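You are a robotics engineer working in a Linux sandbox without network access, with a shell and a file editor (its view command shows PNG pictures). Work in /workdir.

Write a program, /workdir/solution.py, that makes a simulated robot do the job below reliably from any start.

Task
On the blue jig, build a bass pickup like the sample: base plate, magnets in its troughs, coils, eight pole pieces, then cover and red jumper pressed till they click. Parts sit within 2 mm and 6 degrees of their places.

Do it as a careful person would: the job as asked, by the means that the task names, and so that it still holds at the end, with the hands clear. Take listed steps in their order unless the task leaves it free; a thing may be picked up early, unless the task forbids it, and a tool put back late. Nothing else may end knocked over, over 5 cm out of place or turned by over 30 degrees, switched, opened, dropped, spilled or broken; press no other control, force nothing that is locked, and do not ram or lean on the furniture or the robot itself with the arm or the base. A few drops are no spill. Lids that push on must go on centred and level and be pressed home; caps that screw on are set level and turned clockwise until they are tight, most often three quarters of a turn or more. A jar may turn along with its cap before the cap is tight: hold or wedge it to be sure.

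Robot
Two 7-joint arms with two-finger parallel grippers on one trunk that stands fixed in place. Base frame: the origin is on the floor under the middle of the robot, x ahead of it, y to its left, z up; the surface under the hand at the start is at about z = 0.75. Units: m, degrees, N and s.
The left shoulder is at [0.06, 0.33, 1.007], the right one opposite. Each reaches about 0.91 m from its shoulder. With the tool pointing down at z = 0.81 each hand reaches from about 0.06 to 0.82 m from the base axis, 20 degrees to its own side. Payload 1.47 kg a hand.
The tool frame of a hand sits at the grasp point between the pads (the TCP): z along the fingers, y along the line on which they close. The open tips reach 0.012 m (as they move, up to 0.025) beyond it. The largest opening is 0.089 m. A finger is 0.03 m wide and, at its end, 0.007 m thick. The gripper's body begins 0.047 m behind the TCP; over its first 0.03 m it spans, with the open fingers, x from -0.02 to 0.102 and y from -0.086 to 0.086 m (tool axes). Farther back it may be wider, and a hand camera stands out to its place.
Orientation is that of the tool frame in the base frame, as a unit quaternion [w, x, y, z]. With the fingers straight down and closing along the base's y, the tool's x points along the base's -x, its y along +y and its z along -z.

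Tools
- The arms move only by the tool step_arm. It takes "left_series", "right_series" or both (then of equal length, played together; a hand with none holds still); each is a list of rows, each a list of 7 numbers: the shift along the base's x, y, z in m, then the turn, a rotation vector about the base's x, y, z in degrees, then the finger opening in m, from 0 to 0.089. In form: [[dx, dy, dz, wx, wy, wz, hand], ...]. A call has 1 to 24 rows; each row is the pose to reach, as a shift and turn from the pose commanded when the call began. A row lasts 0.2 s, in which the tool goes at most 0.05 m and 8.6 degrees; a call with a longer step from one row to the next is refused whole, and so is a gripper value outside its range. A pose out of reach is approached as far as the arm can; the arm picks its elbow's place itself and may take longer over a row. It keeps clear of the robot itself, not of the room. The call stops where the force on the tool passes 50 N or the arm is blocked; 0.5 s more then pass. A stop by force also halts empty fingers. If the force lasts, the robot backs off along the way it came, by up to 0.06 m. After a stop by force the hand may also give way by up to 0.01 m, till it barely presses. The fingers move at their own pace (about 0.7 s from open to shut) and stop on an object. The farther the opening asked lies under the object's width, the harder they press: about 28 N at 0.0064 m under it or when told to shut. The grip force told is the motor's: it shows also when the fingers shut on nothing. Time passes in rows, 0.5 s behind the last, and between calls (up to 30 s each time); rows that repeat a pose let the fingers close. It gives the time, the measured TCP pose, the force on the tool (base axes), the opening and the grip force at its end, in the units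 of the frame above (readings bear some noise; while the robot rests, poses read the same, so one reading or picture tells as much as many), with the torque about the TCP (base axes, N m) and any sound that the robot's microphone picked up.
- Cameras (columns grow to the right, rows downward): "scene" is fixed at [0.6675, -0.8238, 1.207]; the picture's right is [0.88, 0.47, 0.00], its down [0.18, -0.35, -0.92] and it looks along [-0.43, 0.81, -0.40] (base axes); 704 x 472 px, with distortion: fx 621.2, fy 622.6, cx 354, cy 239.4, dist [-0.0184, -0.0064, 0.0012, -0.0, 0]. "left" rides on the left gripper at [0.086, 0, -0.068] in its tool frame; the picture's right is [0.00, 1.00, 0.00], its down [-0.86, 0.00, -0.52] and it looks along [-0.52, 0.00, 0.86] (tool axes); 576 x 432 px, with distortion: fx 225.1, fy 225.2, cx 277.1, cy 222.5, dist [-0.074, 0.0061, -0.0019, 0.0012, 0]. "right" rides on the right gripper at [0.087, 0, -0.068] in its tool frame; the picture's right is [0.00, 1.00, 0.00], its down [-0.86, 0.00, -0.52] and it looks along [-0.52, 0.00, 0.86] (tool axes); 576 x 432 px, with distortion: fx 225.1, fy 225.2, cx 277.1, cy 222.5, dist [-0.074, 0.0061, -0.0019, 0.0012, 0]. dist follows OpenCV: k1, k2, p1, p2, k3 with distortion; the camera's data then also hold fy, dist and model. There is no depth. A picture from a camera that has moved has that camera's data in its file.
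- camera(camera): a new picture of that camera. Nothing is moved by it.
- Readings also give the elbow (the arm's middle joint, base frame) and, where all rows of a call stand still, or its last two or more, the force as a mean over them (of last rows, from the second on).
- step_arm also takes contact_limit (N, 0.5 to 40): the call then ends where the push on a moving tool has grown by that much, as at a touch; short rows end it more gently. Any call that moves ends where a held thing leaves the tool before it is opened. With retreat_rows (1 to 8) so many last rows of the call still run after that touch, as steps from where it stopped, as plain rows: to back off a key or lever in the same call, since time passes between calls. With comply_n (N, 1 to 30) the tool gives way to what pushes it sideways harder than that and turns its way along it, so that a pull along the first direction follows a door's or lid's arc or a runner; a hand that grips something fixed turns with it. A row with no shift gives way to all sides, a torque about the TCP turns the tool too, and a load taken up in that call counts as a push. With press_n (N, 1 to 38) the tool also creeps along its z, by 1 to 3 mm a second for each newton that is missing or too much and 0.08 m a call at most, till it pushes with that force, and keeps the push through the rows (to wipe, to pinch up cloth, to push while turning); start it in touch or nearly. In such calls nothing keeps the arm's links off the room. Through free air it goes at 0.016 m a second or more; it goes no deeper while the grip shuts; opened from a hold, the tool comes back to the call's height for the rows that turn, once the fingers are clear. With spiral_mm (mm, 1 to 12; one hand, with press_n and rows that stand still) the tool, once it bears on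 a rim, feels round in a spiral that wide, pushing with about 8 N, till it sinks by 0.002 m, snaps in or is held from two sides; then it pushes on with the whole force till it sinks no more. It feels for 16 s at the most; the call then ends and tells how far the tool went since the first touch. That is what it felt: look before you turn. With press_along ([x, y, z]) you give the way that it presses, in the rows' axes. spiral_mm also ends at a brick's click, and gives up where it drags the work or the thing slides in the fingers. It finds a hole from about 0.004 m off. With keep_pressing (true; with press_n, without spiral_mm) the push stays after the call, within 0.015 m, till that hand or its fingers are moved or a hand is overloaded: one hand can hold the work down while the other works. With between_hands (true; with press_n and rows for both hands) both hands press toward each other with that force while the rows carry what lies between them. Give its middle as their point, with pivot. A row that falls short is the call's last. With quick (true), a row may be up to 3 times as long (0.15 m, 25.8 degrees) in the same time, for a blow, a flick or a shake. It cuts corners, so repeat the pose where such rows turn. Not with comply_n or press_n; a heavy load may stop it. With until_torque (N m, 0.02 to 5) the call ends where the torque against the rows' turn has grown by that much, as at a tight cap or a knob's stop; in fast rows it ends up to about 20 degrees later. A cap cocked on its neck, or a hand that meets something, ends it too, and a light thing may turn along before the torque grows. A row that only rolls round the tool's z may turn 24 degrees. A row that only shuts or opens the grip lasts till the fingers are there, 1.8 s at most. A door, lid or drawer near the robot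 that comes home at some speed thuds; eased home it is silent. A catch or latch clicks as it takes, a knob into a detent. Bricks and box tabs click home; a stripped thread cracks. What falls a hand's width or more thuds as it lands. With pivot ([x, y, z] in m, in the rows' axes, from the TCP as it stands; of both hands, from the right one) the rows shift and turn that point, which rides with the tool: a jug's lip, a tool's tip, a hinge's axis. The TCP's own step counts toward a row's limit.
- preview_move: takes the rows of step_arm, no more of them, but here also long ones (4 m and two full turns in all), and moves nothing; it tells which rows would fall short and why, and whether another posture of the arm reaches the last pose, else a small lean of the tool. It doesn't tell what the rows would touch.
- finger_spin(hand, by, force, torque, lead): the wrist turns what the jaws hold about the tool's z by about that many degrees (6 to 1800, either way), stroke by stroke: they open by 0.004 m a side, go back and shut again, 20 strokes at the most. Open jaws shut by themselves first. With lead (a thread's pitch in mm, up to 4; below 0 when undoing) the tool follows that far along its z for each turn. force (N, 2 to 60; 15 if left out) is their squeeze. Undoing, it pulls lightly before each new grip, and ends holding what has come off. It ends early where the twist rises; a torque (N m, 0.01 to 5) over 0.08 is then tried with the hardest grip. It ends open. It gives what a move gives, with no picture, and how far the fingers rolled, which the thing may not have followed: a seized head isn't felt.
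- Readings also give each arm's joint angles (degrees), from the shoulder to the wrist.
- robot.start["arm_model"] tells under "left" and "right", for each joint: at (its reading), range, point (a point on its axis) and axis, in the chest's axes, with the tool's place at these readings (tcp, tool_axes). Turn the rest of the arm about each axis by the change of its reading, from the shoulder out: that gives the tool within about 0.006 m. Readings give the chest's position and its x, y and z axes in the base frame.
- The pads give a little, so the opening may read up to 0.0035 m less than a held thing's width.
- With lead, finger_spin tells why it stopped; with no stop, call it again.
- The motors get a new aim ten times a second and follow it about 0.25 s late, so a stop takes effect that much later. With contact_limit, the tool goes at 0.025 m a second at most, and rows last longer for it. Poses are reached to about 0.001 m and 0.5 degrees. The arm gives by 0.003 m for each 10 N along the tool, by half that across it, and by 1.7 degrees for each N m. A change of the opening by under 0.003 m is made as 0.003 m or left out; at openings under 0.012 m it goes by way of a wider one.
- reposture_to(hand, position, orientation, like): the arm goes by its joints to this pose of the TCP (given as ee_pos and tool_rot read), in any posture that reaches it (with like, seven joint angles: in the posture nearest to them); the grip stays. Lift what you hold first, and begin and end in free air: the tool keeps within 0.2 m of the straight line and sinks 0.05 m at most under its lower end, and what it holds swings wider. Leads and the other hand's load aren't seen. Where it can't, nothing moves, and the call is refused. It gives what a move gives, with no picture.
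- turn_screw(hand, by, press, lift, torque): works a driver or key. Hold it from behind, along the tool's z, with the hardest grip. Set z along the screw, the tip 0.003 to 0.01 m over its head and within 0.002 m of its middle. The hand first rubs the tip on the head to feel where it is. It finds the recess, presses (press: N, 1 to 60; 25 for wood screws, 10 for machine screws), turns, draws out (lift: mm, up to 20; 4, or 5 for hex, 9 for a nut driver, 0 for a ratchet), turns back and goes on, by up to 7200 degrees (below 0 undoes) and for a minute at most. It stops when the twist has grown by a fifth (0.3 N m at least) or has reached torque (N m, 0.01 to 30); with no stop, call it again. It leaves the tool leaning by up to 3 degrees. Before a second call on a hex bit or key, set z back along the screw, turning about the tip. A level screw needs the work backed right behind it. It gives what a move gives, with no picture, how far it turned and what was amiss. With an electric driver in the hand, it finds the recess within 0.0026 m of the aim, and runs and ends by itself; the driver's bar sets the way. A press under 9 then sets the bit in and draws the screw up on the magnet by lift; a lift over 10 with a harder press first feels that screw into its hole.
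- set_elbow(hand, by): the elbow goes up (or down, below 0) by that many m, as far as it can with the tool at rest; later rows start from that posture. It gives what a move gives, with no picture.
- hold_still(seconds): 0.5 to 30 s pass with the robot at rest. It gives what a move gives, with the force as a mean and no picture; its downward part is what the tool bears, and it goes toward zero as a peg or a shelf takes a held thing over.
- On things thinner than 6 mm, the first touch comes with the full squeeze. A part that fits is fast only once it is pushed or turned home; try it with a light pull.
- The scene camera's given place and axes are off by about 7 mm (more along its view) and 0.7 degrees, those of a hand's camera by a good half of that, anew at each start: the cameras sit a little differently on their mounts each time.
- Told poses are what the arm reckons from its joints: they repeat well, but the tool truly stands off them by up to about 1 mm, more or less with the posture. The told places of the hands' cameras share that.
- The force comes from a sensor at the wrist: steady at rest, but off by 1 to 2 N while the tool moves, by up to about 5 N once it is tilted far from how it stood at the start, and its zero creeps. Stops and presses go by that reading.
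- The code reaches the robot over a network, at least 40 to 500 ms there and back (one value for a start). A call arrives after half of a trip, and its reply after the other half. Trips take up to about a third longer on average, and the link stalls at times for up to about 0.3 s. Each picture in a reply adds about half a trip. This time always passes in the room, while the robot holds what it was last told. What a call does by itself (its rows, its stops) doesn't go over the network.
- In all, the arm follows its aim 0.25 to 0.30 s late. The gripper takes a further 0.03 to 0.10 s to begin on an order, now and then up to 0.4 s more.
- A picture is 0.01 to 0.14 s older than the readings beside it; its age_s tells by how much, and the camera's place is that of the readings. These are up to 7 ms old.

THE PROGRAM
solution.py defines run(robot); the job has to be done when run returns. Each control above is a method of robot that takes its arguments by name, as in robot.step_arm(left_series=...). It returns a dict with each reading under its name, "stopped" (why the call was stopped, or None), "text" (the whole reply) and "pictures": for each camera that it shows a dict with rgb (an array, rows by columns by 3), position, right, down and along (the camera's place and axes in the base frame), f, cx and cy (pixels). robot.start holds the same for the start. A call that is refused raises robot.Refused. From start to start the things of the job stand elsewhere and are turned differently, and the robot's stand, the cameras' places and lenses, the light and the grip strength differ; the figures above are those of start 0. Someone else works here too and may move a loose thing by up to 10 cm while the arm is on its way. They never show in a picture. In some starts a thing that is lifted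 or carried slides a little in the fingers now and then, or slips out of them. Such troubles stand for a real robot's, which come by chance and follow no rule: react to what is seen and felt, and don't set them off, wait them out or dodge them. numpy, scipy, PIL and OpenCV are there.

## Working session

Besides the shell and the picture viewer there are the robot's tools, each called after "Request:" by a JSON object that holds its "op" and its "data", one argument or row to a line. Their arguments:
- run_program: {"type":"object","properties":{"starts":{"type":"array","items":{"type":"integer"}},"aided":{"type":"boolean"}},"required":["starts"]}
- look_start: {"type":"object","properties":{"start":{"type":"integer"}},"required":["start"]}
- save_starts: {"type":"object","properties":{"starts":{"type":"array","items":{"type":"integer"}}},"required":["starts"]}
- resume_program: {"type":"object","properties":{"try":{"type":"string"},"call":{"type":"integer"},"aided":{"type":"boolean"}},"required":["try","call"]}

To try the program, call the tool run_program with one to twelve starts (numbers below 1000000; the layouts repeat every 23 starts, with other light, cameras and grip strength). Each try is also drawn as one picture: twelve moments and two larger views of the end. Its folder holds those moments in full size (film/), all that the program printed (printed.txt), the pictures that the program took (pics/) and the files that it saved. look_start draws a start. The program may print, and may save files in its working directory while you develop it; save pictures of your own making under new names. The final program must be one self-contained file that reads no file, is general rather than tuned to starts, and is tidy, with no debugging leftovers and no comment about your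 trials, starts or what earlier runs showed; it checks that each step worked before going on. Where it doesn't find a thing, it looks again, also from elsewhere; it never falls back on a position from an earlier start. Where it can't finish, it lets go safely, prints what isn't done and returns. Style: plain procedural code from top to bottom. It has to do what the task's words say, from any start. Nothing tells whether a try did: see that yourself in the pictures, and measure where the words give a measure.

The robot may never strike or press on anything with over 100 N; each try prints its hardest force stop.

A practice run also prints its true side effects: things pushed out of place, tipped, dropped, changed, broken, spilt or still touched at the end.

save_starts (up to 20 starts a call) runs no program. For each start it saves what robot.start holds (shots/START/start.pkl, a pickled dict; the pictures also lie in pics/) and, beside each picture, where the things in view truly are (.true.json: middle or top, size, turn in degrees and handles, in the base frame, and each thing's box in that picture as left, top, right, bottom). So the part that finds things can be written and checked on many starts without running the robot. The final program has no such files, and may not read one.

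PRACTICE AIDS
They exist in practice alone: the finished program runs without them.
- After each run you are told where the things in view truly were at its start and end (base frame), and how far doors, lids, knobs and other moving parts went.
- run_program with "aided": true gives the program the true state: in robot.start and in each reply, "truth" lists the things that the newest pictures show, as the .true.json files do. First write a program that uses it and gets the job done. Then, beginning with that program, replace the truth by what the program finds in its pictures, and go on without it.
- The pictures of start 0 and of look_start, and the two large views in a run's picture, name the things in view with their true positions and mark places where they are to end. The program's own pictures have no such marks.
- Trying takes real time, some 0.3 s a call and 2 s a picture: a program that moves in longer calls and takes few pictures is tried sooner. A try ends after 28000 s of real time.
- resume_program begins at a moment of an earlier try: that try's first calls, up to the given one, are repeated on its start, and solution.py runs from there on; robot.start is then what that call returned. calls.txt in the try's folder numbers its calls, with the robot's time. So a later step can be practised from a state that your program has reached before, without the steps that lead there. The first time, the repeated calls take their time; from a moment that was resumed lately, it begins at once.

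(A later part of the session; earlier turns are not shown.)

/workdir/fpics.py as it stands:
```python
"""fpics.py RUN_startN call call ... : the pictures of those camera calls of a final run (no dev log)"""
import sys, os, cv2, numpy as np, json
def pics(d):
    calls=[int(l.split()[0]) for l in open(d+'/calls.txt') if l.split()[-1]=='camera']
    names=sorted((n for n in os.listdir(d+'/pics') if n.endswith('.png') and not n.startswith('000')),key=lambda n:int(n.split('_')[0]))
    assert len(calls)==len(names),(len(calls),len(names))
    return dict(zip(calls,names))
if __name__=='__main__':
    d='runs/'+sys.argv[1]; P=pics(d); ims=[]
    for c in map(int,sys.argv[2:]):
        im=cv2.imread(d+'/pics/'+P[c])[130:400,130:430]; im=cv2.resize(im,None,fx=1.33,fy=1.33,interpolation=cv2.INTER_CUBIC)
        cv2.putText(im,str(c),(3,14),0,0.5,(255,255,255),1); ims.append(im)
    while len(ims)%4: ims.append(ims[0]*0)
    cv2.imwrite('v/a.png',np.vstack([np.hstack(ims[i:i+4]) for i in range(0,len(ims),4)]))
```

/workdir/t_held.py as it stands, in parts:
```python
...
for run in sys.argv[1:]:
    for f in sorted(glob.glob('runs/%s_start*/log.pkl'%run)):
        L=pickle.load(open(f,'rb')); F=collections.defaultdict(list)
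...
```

Request:
{"op": "run_program", "data": {
  "starts": [212,213,214,215,216,217,218,219,220,221,222,229]
}}

```text
start 212: the program ran to its end; ended at 1179 s after 582 calls; force stops 0; side effects: none; picture: runs/034_start212/film.png
truly, at the start (base frame, m): base plate middle [0.814, 0.35, 0.767], turned -17.0 degrees; magnet bar middle [0.722, 0.217, 0.764], turned -140.0 degrees; wound coil middle [0.881, 0.238, 0.756], turned 86.0 degrees; magnet bar middle [0.69, 0.252, 0.764], turned -135.0 degrees; wound coil middle [0.84, 0.341, 0.756], turned -128.0 degrees; pole piece middle [0.393, 0.012, 0.755], turned -135.0 degrees; pole piece middle [0.563, 0.076, 0.759], turned 59.0 degrees; pole piece middle [0.489, 0.14, 0.759], turned 163.0 degrees; pole piece middle [0.37, -0.114, 0.759], turned 92.0 degrees; pole piece middle [0.635, 0.221, 0.759], turned 19.0 degrees; pole piece middle [0.602, 0.107, 0.759], turned -6.0 degrees; pole piece middle [0.323, -0.073, 0.759], turned 37.0 degrees; pole piece middle [0.479, 0.095, 0.759], turned 159.0 degrees; pickup cover middle [0.561, -0.069, 0.759], turned -125.0 degrees; red jumper middle [0.564, 0.141, 0.756], turned -27.0 degrees; pole rack middle [0.449, -0.012, 0.754], turned -138.0 degrees
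truly, at the end (base frame, m): base plate middle [0.651, 0.064, 0.772], turned -135.0 degrees; pole piece middle [0.666, 0.062, 0.782], turned 30.0 degrees; pole piece middle [0.653, 0.049, 0.782], turned -78.0 degrees; pole piece middle [0.624, 0.051, 0.782], turned 80.0 degrees; pole piece middle [0.637, 0.064, 0.782], turned -145.0 degrees; pole piece middle [0.664, 0.091, 0.782], turned -121.0 degrees; pole piece middle [0.639, 0.035, 0.782], turned 169.0 degrees; pole piece middle [0.679, 0.076, 0.782], turned -103.0 degrees; pole piece middle [0.65, 0.078, 0.782], turned 32.0 degrees; pickup cover middle [0.651, 0.064, 0.78], turned 46.0 degrees; red jumper middle [0.621, 0.014, 0.779], turned 135.0 degrees; mounted sample middle [0.438, -0.17, 0.767], turned -135.0 degrees
The pickup is built.

start 213: the program ran to its end; ended at 1267 s after 726 calls; force stops 0; side effects: none; picture: runs/034_start213/film.png
truly, at the start (base frame, m): base plate middle [0.728, 0.427, 0.767], turned -120.0 degrees; magnet bar middle [0.649, 0.19, 0.764], turned -93.0 degrees; wound coil middle [0.71, 0.411, 0.756], turned -57.0 degrees; magnet bar middle [0.601, 0.19, 0.764], turned -88.0 degrees; wound coil middle [0.579, 0.306, 0.756], turned -65.0 degrees; pole piece middle [0.612, 0.042, 0.759], turned 158.0 degrees; pole piece middle [0.647, -0.342, 0.759], turned -130.0 degrees; pole piece middle [0.569, -0.081, 0.759], turned 29.0 degrees; pole piece middle [0.725, -0.216, 0.759], turned 87.0 degrees; pole piece middle [0.561, -0.301, 0.759], turned 81.0 degrees; pole piece middle [0.564, -0.008, 0.759], turned 70.0 degrees; pole piece middle [0.694, -0.108, 0.759], turned -26.0 degrees; pole piece middle [0.685, 0.13, 0.759], turned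 7.0 degrees; pickup cover middle [0.751, -0.139, 0.759], turned -93.0 degrees; red jumper middle [0.74, 0.267, 0.756], turned -19.0 degrees; pole rack middle [0.61, -0.18, 0.754], turned -90.0 degrees
truly, at the end (base frame, m): base plate middle [0.715, 0.006, 0.772], turned -90.0 degrees; pole piece middle [0.705, 0.015, 0.782], turned 24.0 degrees; pole piece middle [0.726, 0.034, 0.782], turned 146.0 degrees; pole piece middle [0.704, -0.004, 0.782], turned -170.0 degrees; pole piece middle [0.726, -0.004, 0.782], turned -99.0 degrees; pole piece middle [0.726, 0.015, 0.782], turned 11.0 degrees; pole piece middle [0.705, 0.034, 0.782], turned -142.0 degrees; pickup cover middle [0.715, 0.006, 0.78], turned -90.0 degrees; red jumper middle [0.728, -0.051, 0.779], turned -15.0 degrees
The pickup is built.

start 214: the program ran to its end; ended at 1361 s after 670 calls; force stops 0; side effects: none; picture: runs/034_start214/film.png
truly, at the start (base frame, m): base plate middle [0.876, 0.23, 0.756], turned -72.0 degrees; magnet bar middle [0.691, 0.102, 0.764], turned -143.0 degrees; wound coil middle [0.822, 0.11, 0.756], turned -36.0 degrees; magnet bar middle [0.66, 0.139, 0.764], turned -138.0 degrees; wound coil middle [0.728, 0.228, 0.756], turned -45.0 degrees; pole piece middle [0.71, -0.181, 0.759], turned -48.0 degrees; pole piece middle [0.318, -0.216, 0.759], turned -141.0 degrees; pole piece middle [0.581, 0.057, 0.759], turned 34.0 degrees; pole piece middle [0.343, -0.161, 0.759], turned 46.0 degrees; pole piece middle [0.501, 0.072, 0.759], turned -109.0 degrees; pole piece middle [0.504, 0.027, 0.759], turned -83.0 degrees; pole piece middle [0.547, -0.021, 0.759], turned 137.0 degrees; pole piece middle [0.325, -0.182,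 0.759], turned 7.0 degrees; pickup cover middle [0.501, -0.19, 0.759], turned -48.0 degrees; red jumper middle [0.673, 0.227, 0.756], turned -125.0 degrees; mounted sample middle [0.403, -0.276, 0.767], turned -135.0 degrees
truly, at the end (base frame, m): base plate middle [0.615, -0.042, 0.772], turned -135.0 degrees; pole piece middle [0.643, -0.029, 0.782], turned 101.0 degrees; pole piece middle [0.63, -0.042, 0.782], turned -13.0 degrees; pole piece middle [0.628, -0.014, 0.782], turned -101.0 degrees; pole piece middle [0.616, -0.056, 0.782], turned 141.0 degrees; pole piece middle [0.614, -0.027, 0.782], turned 77.0 degrees; pole piece middle [0.587, -0.053, 0.782], turned 148.0 degrees; pole piece middle [0.603, -0.069, 0.782], turned -130.0 degrees; pole piece middle [0.601, -0.04, 0.782], turned 147.0 degrees; pickup cover middle [0.615, -0.042, 0.78], turned 45.0 degrees; red jumper middle [0.584, -0.091, 0.779], turned 118.0 degrees; mounted sample middle [0.403, -0.276, 0.767], turned -135.0 degrees; microfibre cloth middle [0.591, -0.381, 0.753], its own corners [[0.575, -0.206, 0.753], [0.421, -0.389, 0.754], [0.604, -0.546, 0.753], [0.758, -0.364, 0.753]], 100% lying open
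The pickup is built.

start 215: the program ran to its end; ended at 1166 s after 627 calls; force stops 0; side effects: none; picture: runs/034_start215/film.png
truly, at the start (base frame, m): base plate middle [0.798, 0.196, 0.764], turned -142.0 degrees; magnet bar middle [0.695, 0.03, 0.764], turned -144.0 degrees; wound coil middle [0.807, 0.071, 0.756], turned 140.0 degrees; magnet bar middle [0.665, 0.067, 0.764], turned -139.0 degrees; wound coil middle [0.718, 0.16, 0.756], turned -11.0 degrees; pole piece middle [0.513, -0.085, 0.759], turned 173.0 degrees; pole piece middle [0.541, 0.042, 0.759], turned -168.0 degrees; pole piece middle [0.472, -0.083, 0.759], turned -7.0 degrees; pole piece middle [0.353, -0.301, 0.759], turned 89.0 degrees; pole piece middle [0.474, -0.028, 0.759], turned -106.0 degrees; pole piece middle [0.667, -0.154, 0.759], turned -51.0 degrees; pole piece middle [0.507, -0.167, 0.759], turned 30.0 degrees; pole piece middle [0.35, -0.247, 0.759], turned -94.0 degrees; pickup cover middle [0.505, -0.242, 0.759], turned -139.0 degrees; red jumper middle [0.531, -0.037, 0.756], turned -125.0 degrees; pole rack middle [0.41, -0.17, 0.754], turned -135.0 degrees
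truly, at the end (base frame, m): base plate middle [0.616, -0.113, 0.772], turned -135.0 degrees; pole piece middle [0.628, -0.085, 0.782], turned -56.0 degrees; pole piece middle [0.601, -0.112, 0.782], turned 32.0 degrees; pole piece middle [0.588, -0.125, 0.782], turned 123.0 degrees; pole piece middle [0.644, -0.1, 0.782], turned 177.0 degrees; pole piece middle [0.603, -0.141, 0.782], turned 11.0 degrees; pole piece middle [0.615, -0.098, 0.782], turned 59.0 degrees; pole piece middle [0.63, -0.114, 0.782], turned 169.0 degrees; pole piece middle [0.617, -0.127, 0.782], turned 56.0 degrees; pickup cover middle [0.616, -0.113, 0.78], turned -135.0 degrees; red jumper middle [0.585, -0.162, 0.779], turned 12.0 degrees; mounted sample middle [0.403, -0.346, 0.767], turned -135.0 degrees; microfibre cloth middle [0.591, -0.451, 0.753], its own corners [[0.575, -0.277, 0.753], [0.421, -0.46, 0.754], [0.604, -0.617, 0.753], [0.758, -0.434, 0.753]], 100% lying open; pole rack middle [0.41, -0.17, 0.754], turned -135.0 degrees
The pickup is built.

start 216: the program ran to its end; ended at 945 s after 547 calls; force stops 0; side effects: none; picture: runs/034_start216/film.png
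truly, at the start (base frame, m): base plate middle [0.652, 0.333, 0.756], turned 179.0 degrees; magnet bar middle [0.617, 0.208, 0.764], turned -90.0 degrees; wound coil middle [0.507, 0.436, 0.756], turned 50.0 degrees; magnet bar middle [0.569, 0.206, 0.764], turned -85.0 degrees; wound coil middle [0.62, 0.46, 0.756], turned -52.0 degrees; pole piece middle [0.563, 0.073, 0.759], turned -49.0 degrees; pole piece middle [0.507, -0.24, 0.759], turned -25.0 degrees; pole piece middle [0.59, -0.054, 0.759], turned 108.0 degrees; pole piece middle [0.571, 0.027, 0.759], turned 172.0 degrees; pole piece middle [0.541, 0.039, 0.759], turned 170.0 degrees; pole piece middle [0.558, -0.041, 0.759], turned 90.0 degrees; pole piece middle [0.491, -0.032, 0.759], turned -78.0 degrees; pole piece middle [0.572, -0.253, 0.759], turned -128.0 degrees; pickup cover middle [0.639, -0.126, 0.759], turned -94.0 degrees; red jumper middle [0.528, 0.289, 0.756], turned -120.0 degrees; pole rack middle [0.56, -0.13, 0.754], turned -90.0 degrees
truly, at the end (base frame, m): base plate middle [0.665, 0.054, 0.772], turned -90.0 degrees; pole piece middle [0.676, 0.083, 0.782], turned -148.0 degrees; pole piece middle [0.676, 0.027, 0.782], turned 169.0 degrees; pole piece middle [0.654, 0.027, 0.782], turned -56.0 degrees; pole piece middle [0.654, 0.046, 0.782], turned 79.0 degrees; pole piece middle [0.676, 0.065, 0.782], turned 79.0 degrees; pole piece middle [0.654, 0.083, 0.782], turned -5.0 degrees; pole piece middle [0.654, 0.065, 0.782], turned -169.0 degrees; pole piece middle [0.676, 0.045, 0.782], turned 66.0 degrees; pickup cover middle [0.665, 0.054, 0.78], turned 90.0 degrees; red jumper middle [0.678, -0.003, 0.779], turned 179.0 degrees
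The pickup is built.

start 217: the program ran to its end; ended at 1308 s after 700 calls; force stops 0; side effects: none; picture: runs/034_start217/film.png
truly, at the start (base frame, m): base plate middle [0.772, 0.301, 0.765], turned -94.0 degrees; magnet bar middle [0.709, 0.146, 0.764], turned -137.0 degrees; wound coil middle [0.732, 0.292, 0.756], turned 121.0 degrees; magnet bar middle [0.675, 0.179, 0.764], turned -132.0 degrees; wound coil middle [0.873, 0.234, 0.756], turned -109.0 degrees; pole piece middle [0.484, 0.021, 0.759], turned -134.0 degrees; pole piece middle [0.549, 0.04, 0.759], turned 106.0 degrees; pole piece middle [0.495, -0.041, 0.759], turned 144.0 degrees; pole piece middle [0.33, -0.248, 0.759], turned -81.0 degrees; pole piece middle [0.559, 0.133, 0.759], turned 25.0 degrees; pole piece middle [0.666, -0.098, 0.759], turned 53.0 degrees; pole piece middle [0.693, 0.078, 0.759], turned -15.0 degrees; pole piece middle [0.58, 0.027, 0.759], turned 63.0 degrees; pickup cover middle [0.506, -0.187, 0.759], turned -90.0 degrees; red jumper middle [0.366, -0.2, 0.756], turned -158.0 degrees; pole rack middle [0.41, -0.099, 0.754], turned -135.0 degrees
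truly, at the end (base frame, m): base plate middle [0.615, -0.043, 0.772], turned -135.0 degrees; pole piece middle [0.616, -0.057, 0.782], turned -101.0 degrees; pole piece middle [0.588, -0.055, 0.782], turned -146.0 degrees; pickup cover middle [0.615, -0.043, 0.78], turned 46.0 degrees; red jumper middle [0.584, -0.093, 0.779], turned 32.0 degrees; mounted sample middle [0.403, -0.276, 0.767], turned -135.0 degrees; microfibre cloth middle [0.591, -0.381, 0.753], its own corners [[0.575, -0.206, 0.753], [0.421, -0.389, 0.754], [0.604, -0.546, 0.753], [0.758, -0.364, 0.753]], 100% lying open
The pickup is built.

start 218: the program ran to its end; ended at 1124 s after 579 calls; force stops 0; side effects: none; picture: runs/034_start218/film.png
truly, at the start (base frame, m): base plate middle [0.677, 0.39, 0.756], turned 8.0 degrees; magnet bar middle [0.572, 0.202, 0.764], turned -96.0 degrees; wound coil middle [0.58, 0.281, 0.756], turned 14.0 degrees; magnet bar middle [0.524, 0.204, 0.764], turned -91.0 degrees; wound coil middle [0.533, 0.401, 0.756], turned 1.0 degrees; pole piece middle [0.728, 0.157, 0.759], turned 22.0 degrees; pole piece middle [0.543, 0.105, 0.759], turned 175.0 degrees; pole piece middle [0.732, -0.128, 0.759], turned -105.0 degrees; pole piece middle [0.563, 0.054, 0.759], turned 16.0 degrees; pole piece middle [0.545, -0.013, 0.759], turned -67.0 degrees; pole piece middle [0.511, 0.007, 0.759], turned 41.0 degrees; pole piece middle [0.621, -0.062, 0.759], turned -42.0 degrees; pole piece middle [0.59, -0.277, 0.759], turned -21.0 degrees; pickup cover middle [0.68, -0.11, 0.759], turned -94.0 degrees; red jumper middle [0.764, 0.176, 0.756], turned 98.0 degrees; parts rest middle [0.582, 0.201, 0.756], turned -93.0 degrees
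truly, at the end (base frame, m): base plate middle [0.665, 0.055, 0.772], turned -90.0 degrees; pole piece middle [0.654, 0.065, 0.782], turned -69.0 degrees; pole piece middle [0.654, 0.027, 0.782], turned 78.0 degrees; pole piece middle [0.676, 0.065, 0.782], turned 169.0 degrees; pole piece middle [0.676, 0.027, 0.782], turned -79.0 degrees; pole piece middle [0.654, 0.046, 0.782], turned 102.0 degrees; pole piece middle [0.654, 0.084, 0.782], turned -56.0 degrees; pole piece middle [0.676, 0.046, 0.782], turned -126.0 degrees; pole piece middle [0.676, 0.084, 0.782], turned -101.0 degrees; pickup cover middle [0.665, 0.055, 0.78], turned 90.0 degrees; red jumper middle [0.678, -0.001, 0.779], turned -75.0 degrees
The pickup is built.

start 219: the program ran to its end; ended at 1109 s after 607 calls; force stops 0; side effects: none; picture: runs/034_start219/film.png
truly, at the start (base frame, m): base plate middle [0.617, 0.153, 0.756], turned 45.0 degrees; magnet bar middle [0.766, 0.189, 0.764], turned -138.0 degrees; wound coil middle [0.91, 0.398, 0.756], turned -142.0 degrees; magnet bar middle [0.732, 0.223, 0.764], turned -133.0 degrees; wound coil middle [0.876, 0.271, 0.756], turned -73.0 degrees; pole piece middle [0.549, 0.082, 0.759], turned 81.0 degrees; pole piece middle [0.61, -0.043, 0.759], turned 46.0 degrees; pole piece middle [0.433, 0.015, 0.759], turned 4.0 degrees; pole piece middle [0.349, -0.114, 0.759], turned 23.0 degrees; pole piece middle [0.632, 0.07, 0.759], turned 168.0 degrees; pole piece middle [0.369, -0.069, 0.759], turned -3.0 degrees; pole piece middle [0.522, -0.121, 0.759], turned -114.0 degrees; pole piece middle [0.565, 0.053, 0.759], turned 81.0 degrees; pickup cover middle [0.614, -0.113, 0.759], turned -129.0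 degrees; red jumper middle [0.815, 0.013, 0.756], turned 68.0 degrees; mounted sample middle [0.474, -0.205, 0.767], turned -135.0 degrees
truly, at the end (base frame, m): base plate middle [0.686, 0.028, 0.772], turned -135.0 degrees; pole piece middle [0.7, 0.027, 0.782], turned -56.0 degrees; pole piece middle [0.713, 0.041, 0.782], turned -132.0 degrees; pole piece middle [0.657, 0.016, 0.782], turned -76.0 degrees; pole piece middle [0.671, 0.029, 0.782], turned -112.0 degrees; pole piece middle [0.698, 0.056, 0.782], turned -11.0 degrees; pole piece middle [0.684, 0.043, 0.782], turned -143.0 degrees; pole piece middle [0.687, 0.014, 0.782], turned 64.0 degrees; pole piece middle [0.673, 0.001, 0.782], turned -56.0 degrees; pickup cover middle [0.686, 0.028, 0.78], turned 45.0 degrees; red jumper middle [0.654, -0.021, 0.779], turned 14.0 degrees; mounted sample middle [0.474, -0.205, 0.767], turned -135.0 degrees
The pickup is built.

start 220: the program ran to its end; ended at 1356 s after 617 calls; force stops 0; side effects: none; picture: runs/034_start220/film.png
truly, at the start (base frame, m): base plate middle [0.883, 0.236, 0.763], turned 157.0 degrees; magnet bar middle [0.762, 0.161, 0.764], turned -138.0 degrees; wound coil middle [0.695, 0.11, 0.756], turned -57.0 degrees; magnet bar middle [0.728, 0.195, 0.764], turned -133.0 degrees; wound coil middle [0.83, 0.285, 0.756], turned -179.0 degrees; pole piece middle [0.826, -0.029, 0.759], turned -83.0 degrees; pole piece middle [0.594, 0.08, 0.759], turned 51.0 degrees; pole piece middle [0.516, -0.172, 0.759], turned 52.0 degrees; pole piece middle [0.427, -0.173, 0.759], turned 131.0 degrees; pole piece middle [0.554, -0.028, 0.759], turned -79.0 degrees; pole piece middle [0.595, 0.016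, 0.759], turned 61.0 degrees; pole piece middle [0.61, 0.124, 0.759], turned -19.0 degrees; pole piece middle [0.628, -0.01, 0.759], turned 110.0 degrees; pickup cover middle [0.599, -0.195, 0.759], turned -148.0 degrees; red jumper middle [0.638, 0.05, 0.756], turned 26.0 degrees; pole rack middle [0.481, -0.099, 0.754], turned -135.0 degrees
truly, at the end (base frame, m): base plate middle [0.687, -0.042, 0.772], turned -135.0 degrees; wound coil middle [0.695, -0.05, 0.779], turned -135.0 degrees; wound coil middle [0.679, -0.034, 0.779], turned -135.0 degrees; pole piece middle [0.659, -0.055, 0.782], turned -33.0 degrees; pole piece middle [0.688, -0.057, 0.782], turned 172.0 degrees; pole piece middle [0.702, -0.043, 0.782], turned -168.0 degrees; pole piece middle [0.715, -0.03, 0.782], turned -146.0 degrees; pole piece middle [0.675, -0.07, 0.782], turned 56.0 degrees; pole piece middle [0.686, -0.028, 0.782], turned -177.0 degrees; pole piece middle [0.672, -0.041, 0.782], turned 78.0 degrees; pole piece middle [0.699, -0.014, 0.782], turned -147.0 degrees; pickup cover middle [0.687, -0.042, 0.78], turned -135.0 degrees; red jumper middle [0.656, -0.092, 0.779], turned 166.0 degrees; mounted sample middle [0.474, -0.276, 0.767], turned -135.0 degrees; microfibre cloth middle [0.662, -0.381, 0.753], its own corners [[0.645, -0.206, 0.753], [0.491, -0.389, 0.754], [0.675, -0.546, 0.753], [0.829, -0.364, 0.753]], 100% lying open
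The pickup is built.

start 221: the program ran to its end; ended at 1273 s after 699 calls; force stops 0; side effects: none; picture: runs/034_start221/film.png
truly, at the start (base frame, m): base plate middle [0.798, 0.212, 0.764], turned 45.0 degrees; magnet bar middle [0.71, 0.201, 0.764], turned -131.0 degrees; wound coil middle [0.912, 0.316, 0.756], turned -113.0 degrees; magnet bar middle [0.672, 0.23, 0.764], turned -126.0 degrees; wound coil middle [0.746, 0.313, 0.756], turned -128.0 degrees; pole piece middle [0.371, 0.025, 0.759], turned -61.0 degrees; pole piece middle [0.514, 0.102, 0.759], turned 135.0 degrees; pole piece middle [0.317, -0.088, 0.759], turned -86.0 degrees; pole piece middle [0.379, -0.076, 0.759], turned -50.0 degrees; pole piece middle [0.496, -0.035, 0.759], turned 11.0 degrees; pole piece middle [0.687, -0.008, 0.759], turned -148.0 degrees; pole piece middle [0.534, 0.123, 0.759], turned -87.0 degrees; pole piece middle [0.565, 0.157, 0.759], turned 110.0 degrees; pickup cover middle [0.545, -0.053, 0.759], turned -136.0 degrees; red jumper middle [0.56, -0.127, 0.756], turned 23.0 degrees; mounted sample middle [0.438, -0.17, 0.767], turned -135.0 degrees
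truly, at the end (base frame, m): base plate middle [0.651, 0.063, 0.772], turned -135.0 degrees; pole piece middle [0.665, 0.062, 0.782], turned -144.0 degrees; pole piece middle [0.638, 0.035, 0.782], turned -11.0 degrees; pole piece middle [0.623, 0.05, 0.782], turned 57.0 degrees; pole piece middle [0.678, 0.075, 0.782], turned 169.0 degrees; pole piece middle [0.652, 0.048, 0.782], turned 122.0 degrees; pole piece middle [0.636, 0.064, 0.782], turned -168.0 degrees; pickup cover middle [0.651, 0.063, 0.78], turned -134.0 degrees; red jumper middle [0.62, 0.013, 0.779], turned 106.0 degrees; mounted sample middle [0.438, -0.17, 0.767], turned -135.0 degrees
The pickup is built.

start 222: the program ran to its end; ended at 1316 s after 695 calls; force stops 0; side effects: none; picture: runs/034_start222/film.png
truly, at the start (base frame, m): base plate middle [0.88, 0.191, 0.764], turned 60.0 degrees; magnet bar middle [0.743, 0.128, 0.764], turned -154.0 degrees; wound coil middle [0.912, 0.249, 0.756], turned -174.0 degrees; magnet bar middle [0.72, 0.17, 0.764], turned -149.0 degrees; wound coil middle [0.758, 0.261, 0.756], turned -18.0 degrees; pole piece middle [0.496, 0.022, 0.759], turned -88.0 degrees; pole piece middle [0.576, -0.159, 0.759], turned -44.0 degrees; pole piece middle [0.604, 0.048, 0.759], turned 66.0 degrees; pole piece middle [0.413, -0.001, 0.759], turned -172.0 degrees; pole piece middle [0.326, -0.23, 0.759], turned 131.0 degrees; pole piece middle [0.323, -0.171, 0.759], turned -81.0 degrees; pole piece middle [0.597, 0.118, 0.759], turned -39.0 degrees; pole piece middle [0.502, 0.086, 0.759], turned -80.0 degrees; pickup cover middle [0.477, -0.161, 0.759], turned 47.0 degrees; red jumper middle [0.633, -0.223, 0.756],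 turned -93.0 degrees; mounted sample middle [0.403, -0.276, 0.767], turned -135.0 degrees
truly, at the end (base frame, m): base plate middle [0.615, -0.043, 0.772], turned -136.0 degrees; pole piece middle [0.601, -0.041, 0.782], turned -73.0 degrees; pole piece middle [0.616, -0.057, 0.782], turned -57.0 degrees; pole piece middle [0.63, -0.043, 0.782], turned -102.0 degrees; pole piece middle [0.603, -0.07, 0.782], turned 123.0 degrees; pickup cover middle [0.615, -0.043, 0.78], turned 44.0 degrees; red jumper middle [0.583, -0.092, 0.779], turned 176.0 degrees; mounted sample middle [0.403, -0.276, 0.767], turned -135.0 degrees; microfibre cloth middle [0.591, -0.381, 0.753], its own corners [[0.575, -0.206, 0.753], [0.421, -0.389, 0.754], [0.604, -0.546, 0.753], [0.758, -0.364, 0.753]], 100% lying open
The pickup is built.

start 229: the program ran to its end; ended at 1117 s after 553 calls; force stops 0; side effects: none; picture: runs/034_start229/film.png
truly, at the start (base frame, m): base plate middle [0.928, 0.269, 0.756], turned 67.0 degrees; magnet bar middle [0.716, 0.179, 0.764], turned -134.0 degrees; wound coil middle [0.88, 0.166, 0.756], turned -147.0 degrees; magnet bar middle [0.68, 0.21, 0.764], turned -129.0 degrees; wound coil middle [0.794, 0.221, 0.756], turned -40.0 degrees; pole piece middle [0.572, 0.046, 0.759], turned -11.0 degrees; pole piece middle [0.539, -0.017, 0.759], turned 56.0 degrees; pole piece middle [0.671, -0.088, 0.759], turned -125.0 degrees; pole piece middle [0.331, -0.216, 0.759], turned -160.0 degrees; pole piece middle [0.669, -0.18, 0.759], turned -18.0 degrees; pole piece middle [0.518, 0.025, 0.759], turned 13.0 degrees; pole piece middle [0.722, -0.044, 0.759], turned 48.0 degrees; pole piece middle [0.507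, -0.029, 0.759], turned 88.0 degrees; pickup cover middle [0.546, -0.133, 0.759], turned -138.0 degrees; red jumper middle [0.602, 0.155, 0.756], turned 115.0 degrees; pole rack middle [0.439, -0.074, 0.754], turned -125.0 degrees
truly, at the end (base frame, m): base plate middle [0.65, -0.007, 0.772], turned -135.0 degrees; pole piece middle [0.638, -0.035, 0.782], turned -147.0 degrees; pole piece middle [0.679, 0.005, 0.782], turned 168.0 degrees; pole piece middle [0.622, -0.019, 0.782], turned 11.0 degrees; pole piece middle [0.636, -0.006, 0.782], turned -75.0 degrees; pole piece middle [0.665, -0.009, 0.782], turned 80.0 degrees; pole piece middle [0.651, -0.021, 0.782], turned -125.0 degrees; pole piece middle [0.663, 0.021, 0.782], turned 123.0 degrees; pole piece middle [0.65, 0.008, 0.782], turned 101.0 degrees; pickup cover middle [0.65, -0.007, 0.78], turned -136.0 degrees; red jumper middle [0.619, -0.057, 0.779], turned -104.0 degrees; mounted sample middle [0.438, -0.24, 0.767], turned -135.0 degrees; microfibre cloth middle [0.626, -0.345, 0.753], its own corners [[0.61, -0.171, 0.753], [0.456, -0.354, 0.754], [0.64, -0.511, 0.753], [0.793, -0.328, 0.753]], 100% lying open
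The pickup is built.
```

```bash
cd /workdir && cat > fend.py <<'E'
"""fend.py RUN : the last close picture of each try"""
import sys, glob, cv2, numpy as np
from fpics import pics
ims=[]
for d in sorted(glob.glob('runs/%s_start*'%sys.argv[1])):
    P=pics(d); im=cv2.imread(d+'/pics/'+P[sorted(P)[-2]])[110:290,110:450]; im=cv2.resize(im,None,fx=1.15,fy=1.15,interpolation=cv2.INTER_CUBIC)
    cv2.putText(im,d.split('start')[1],(3,14),0,0.5,(255,255,255),1); ims.append(im)
while len(ims)%4: ims.append(ims[0]*0)
cv2.imwrite('v/a.png',np.vstack([np.hstack(ims[i:i+4]) for i in range(0,len(ims),4)]))
E
python3 fend.py 034
```

```text
(no output)
```

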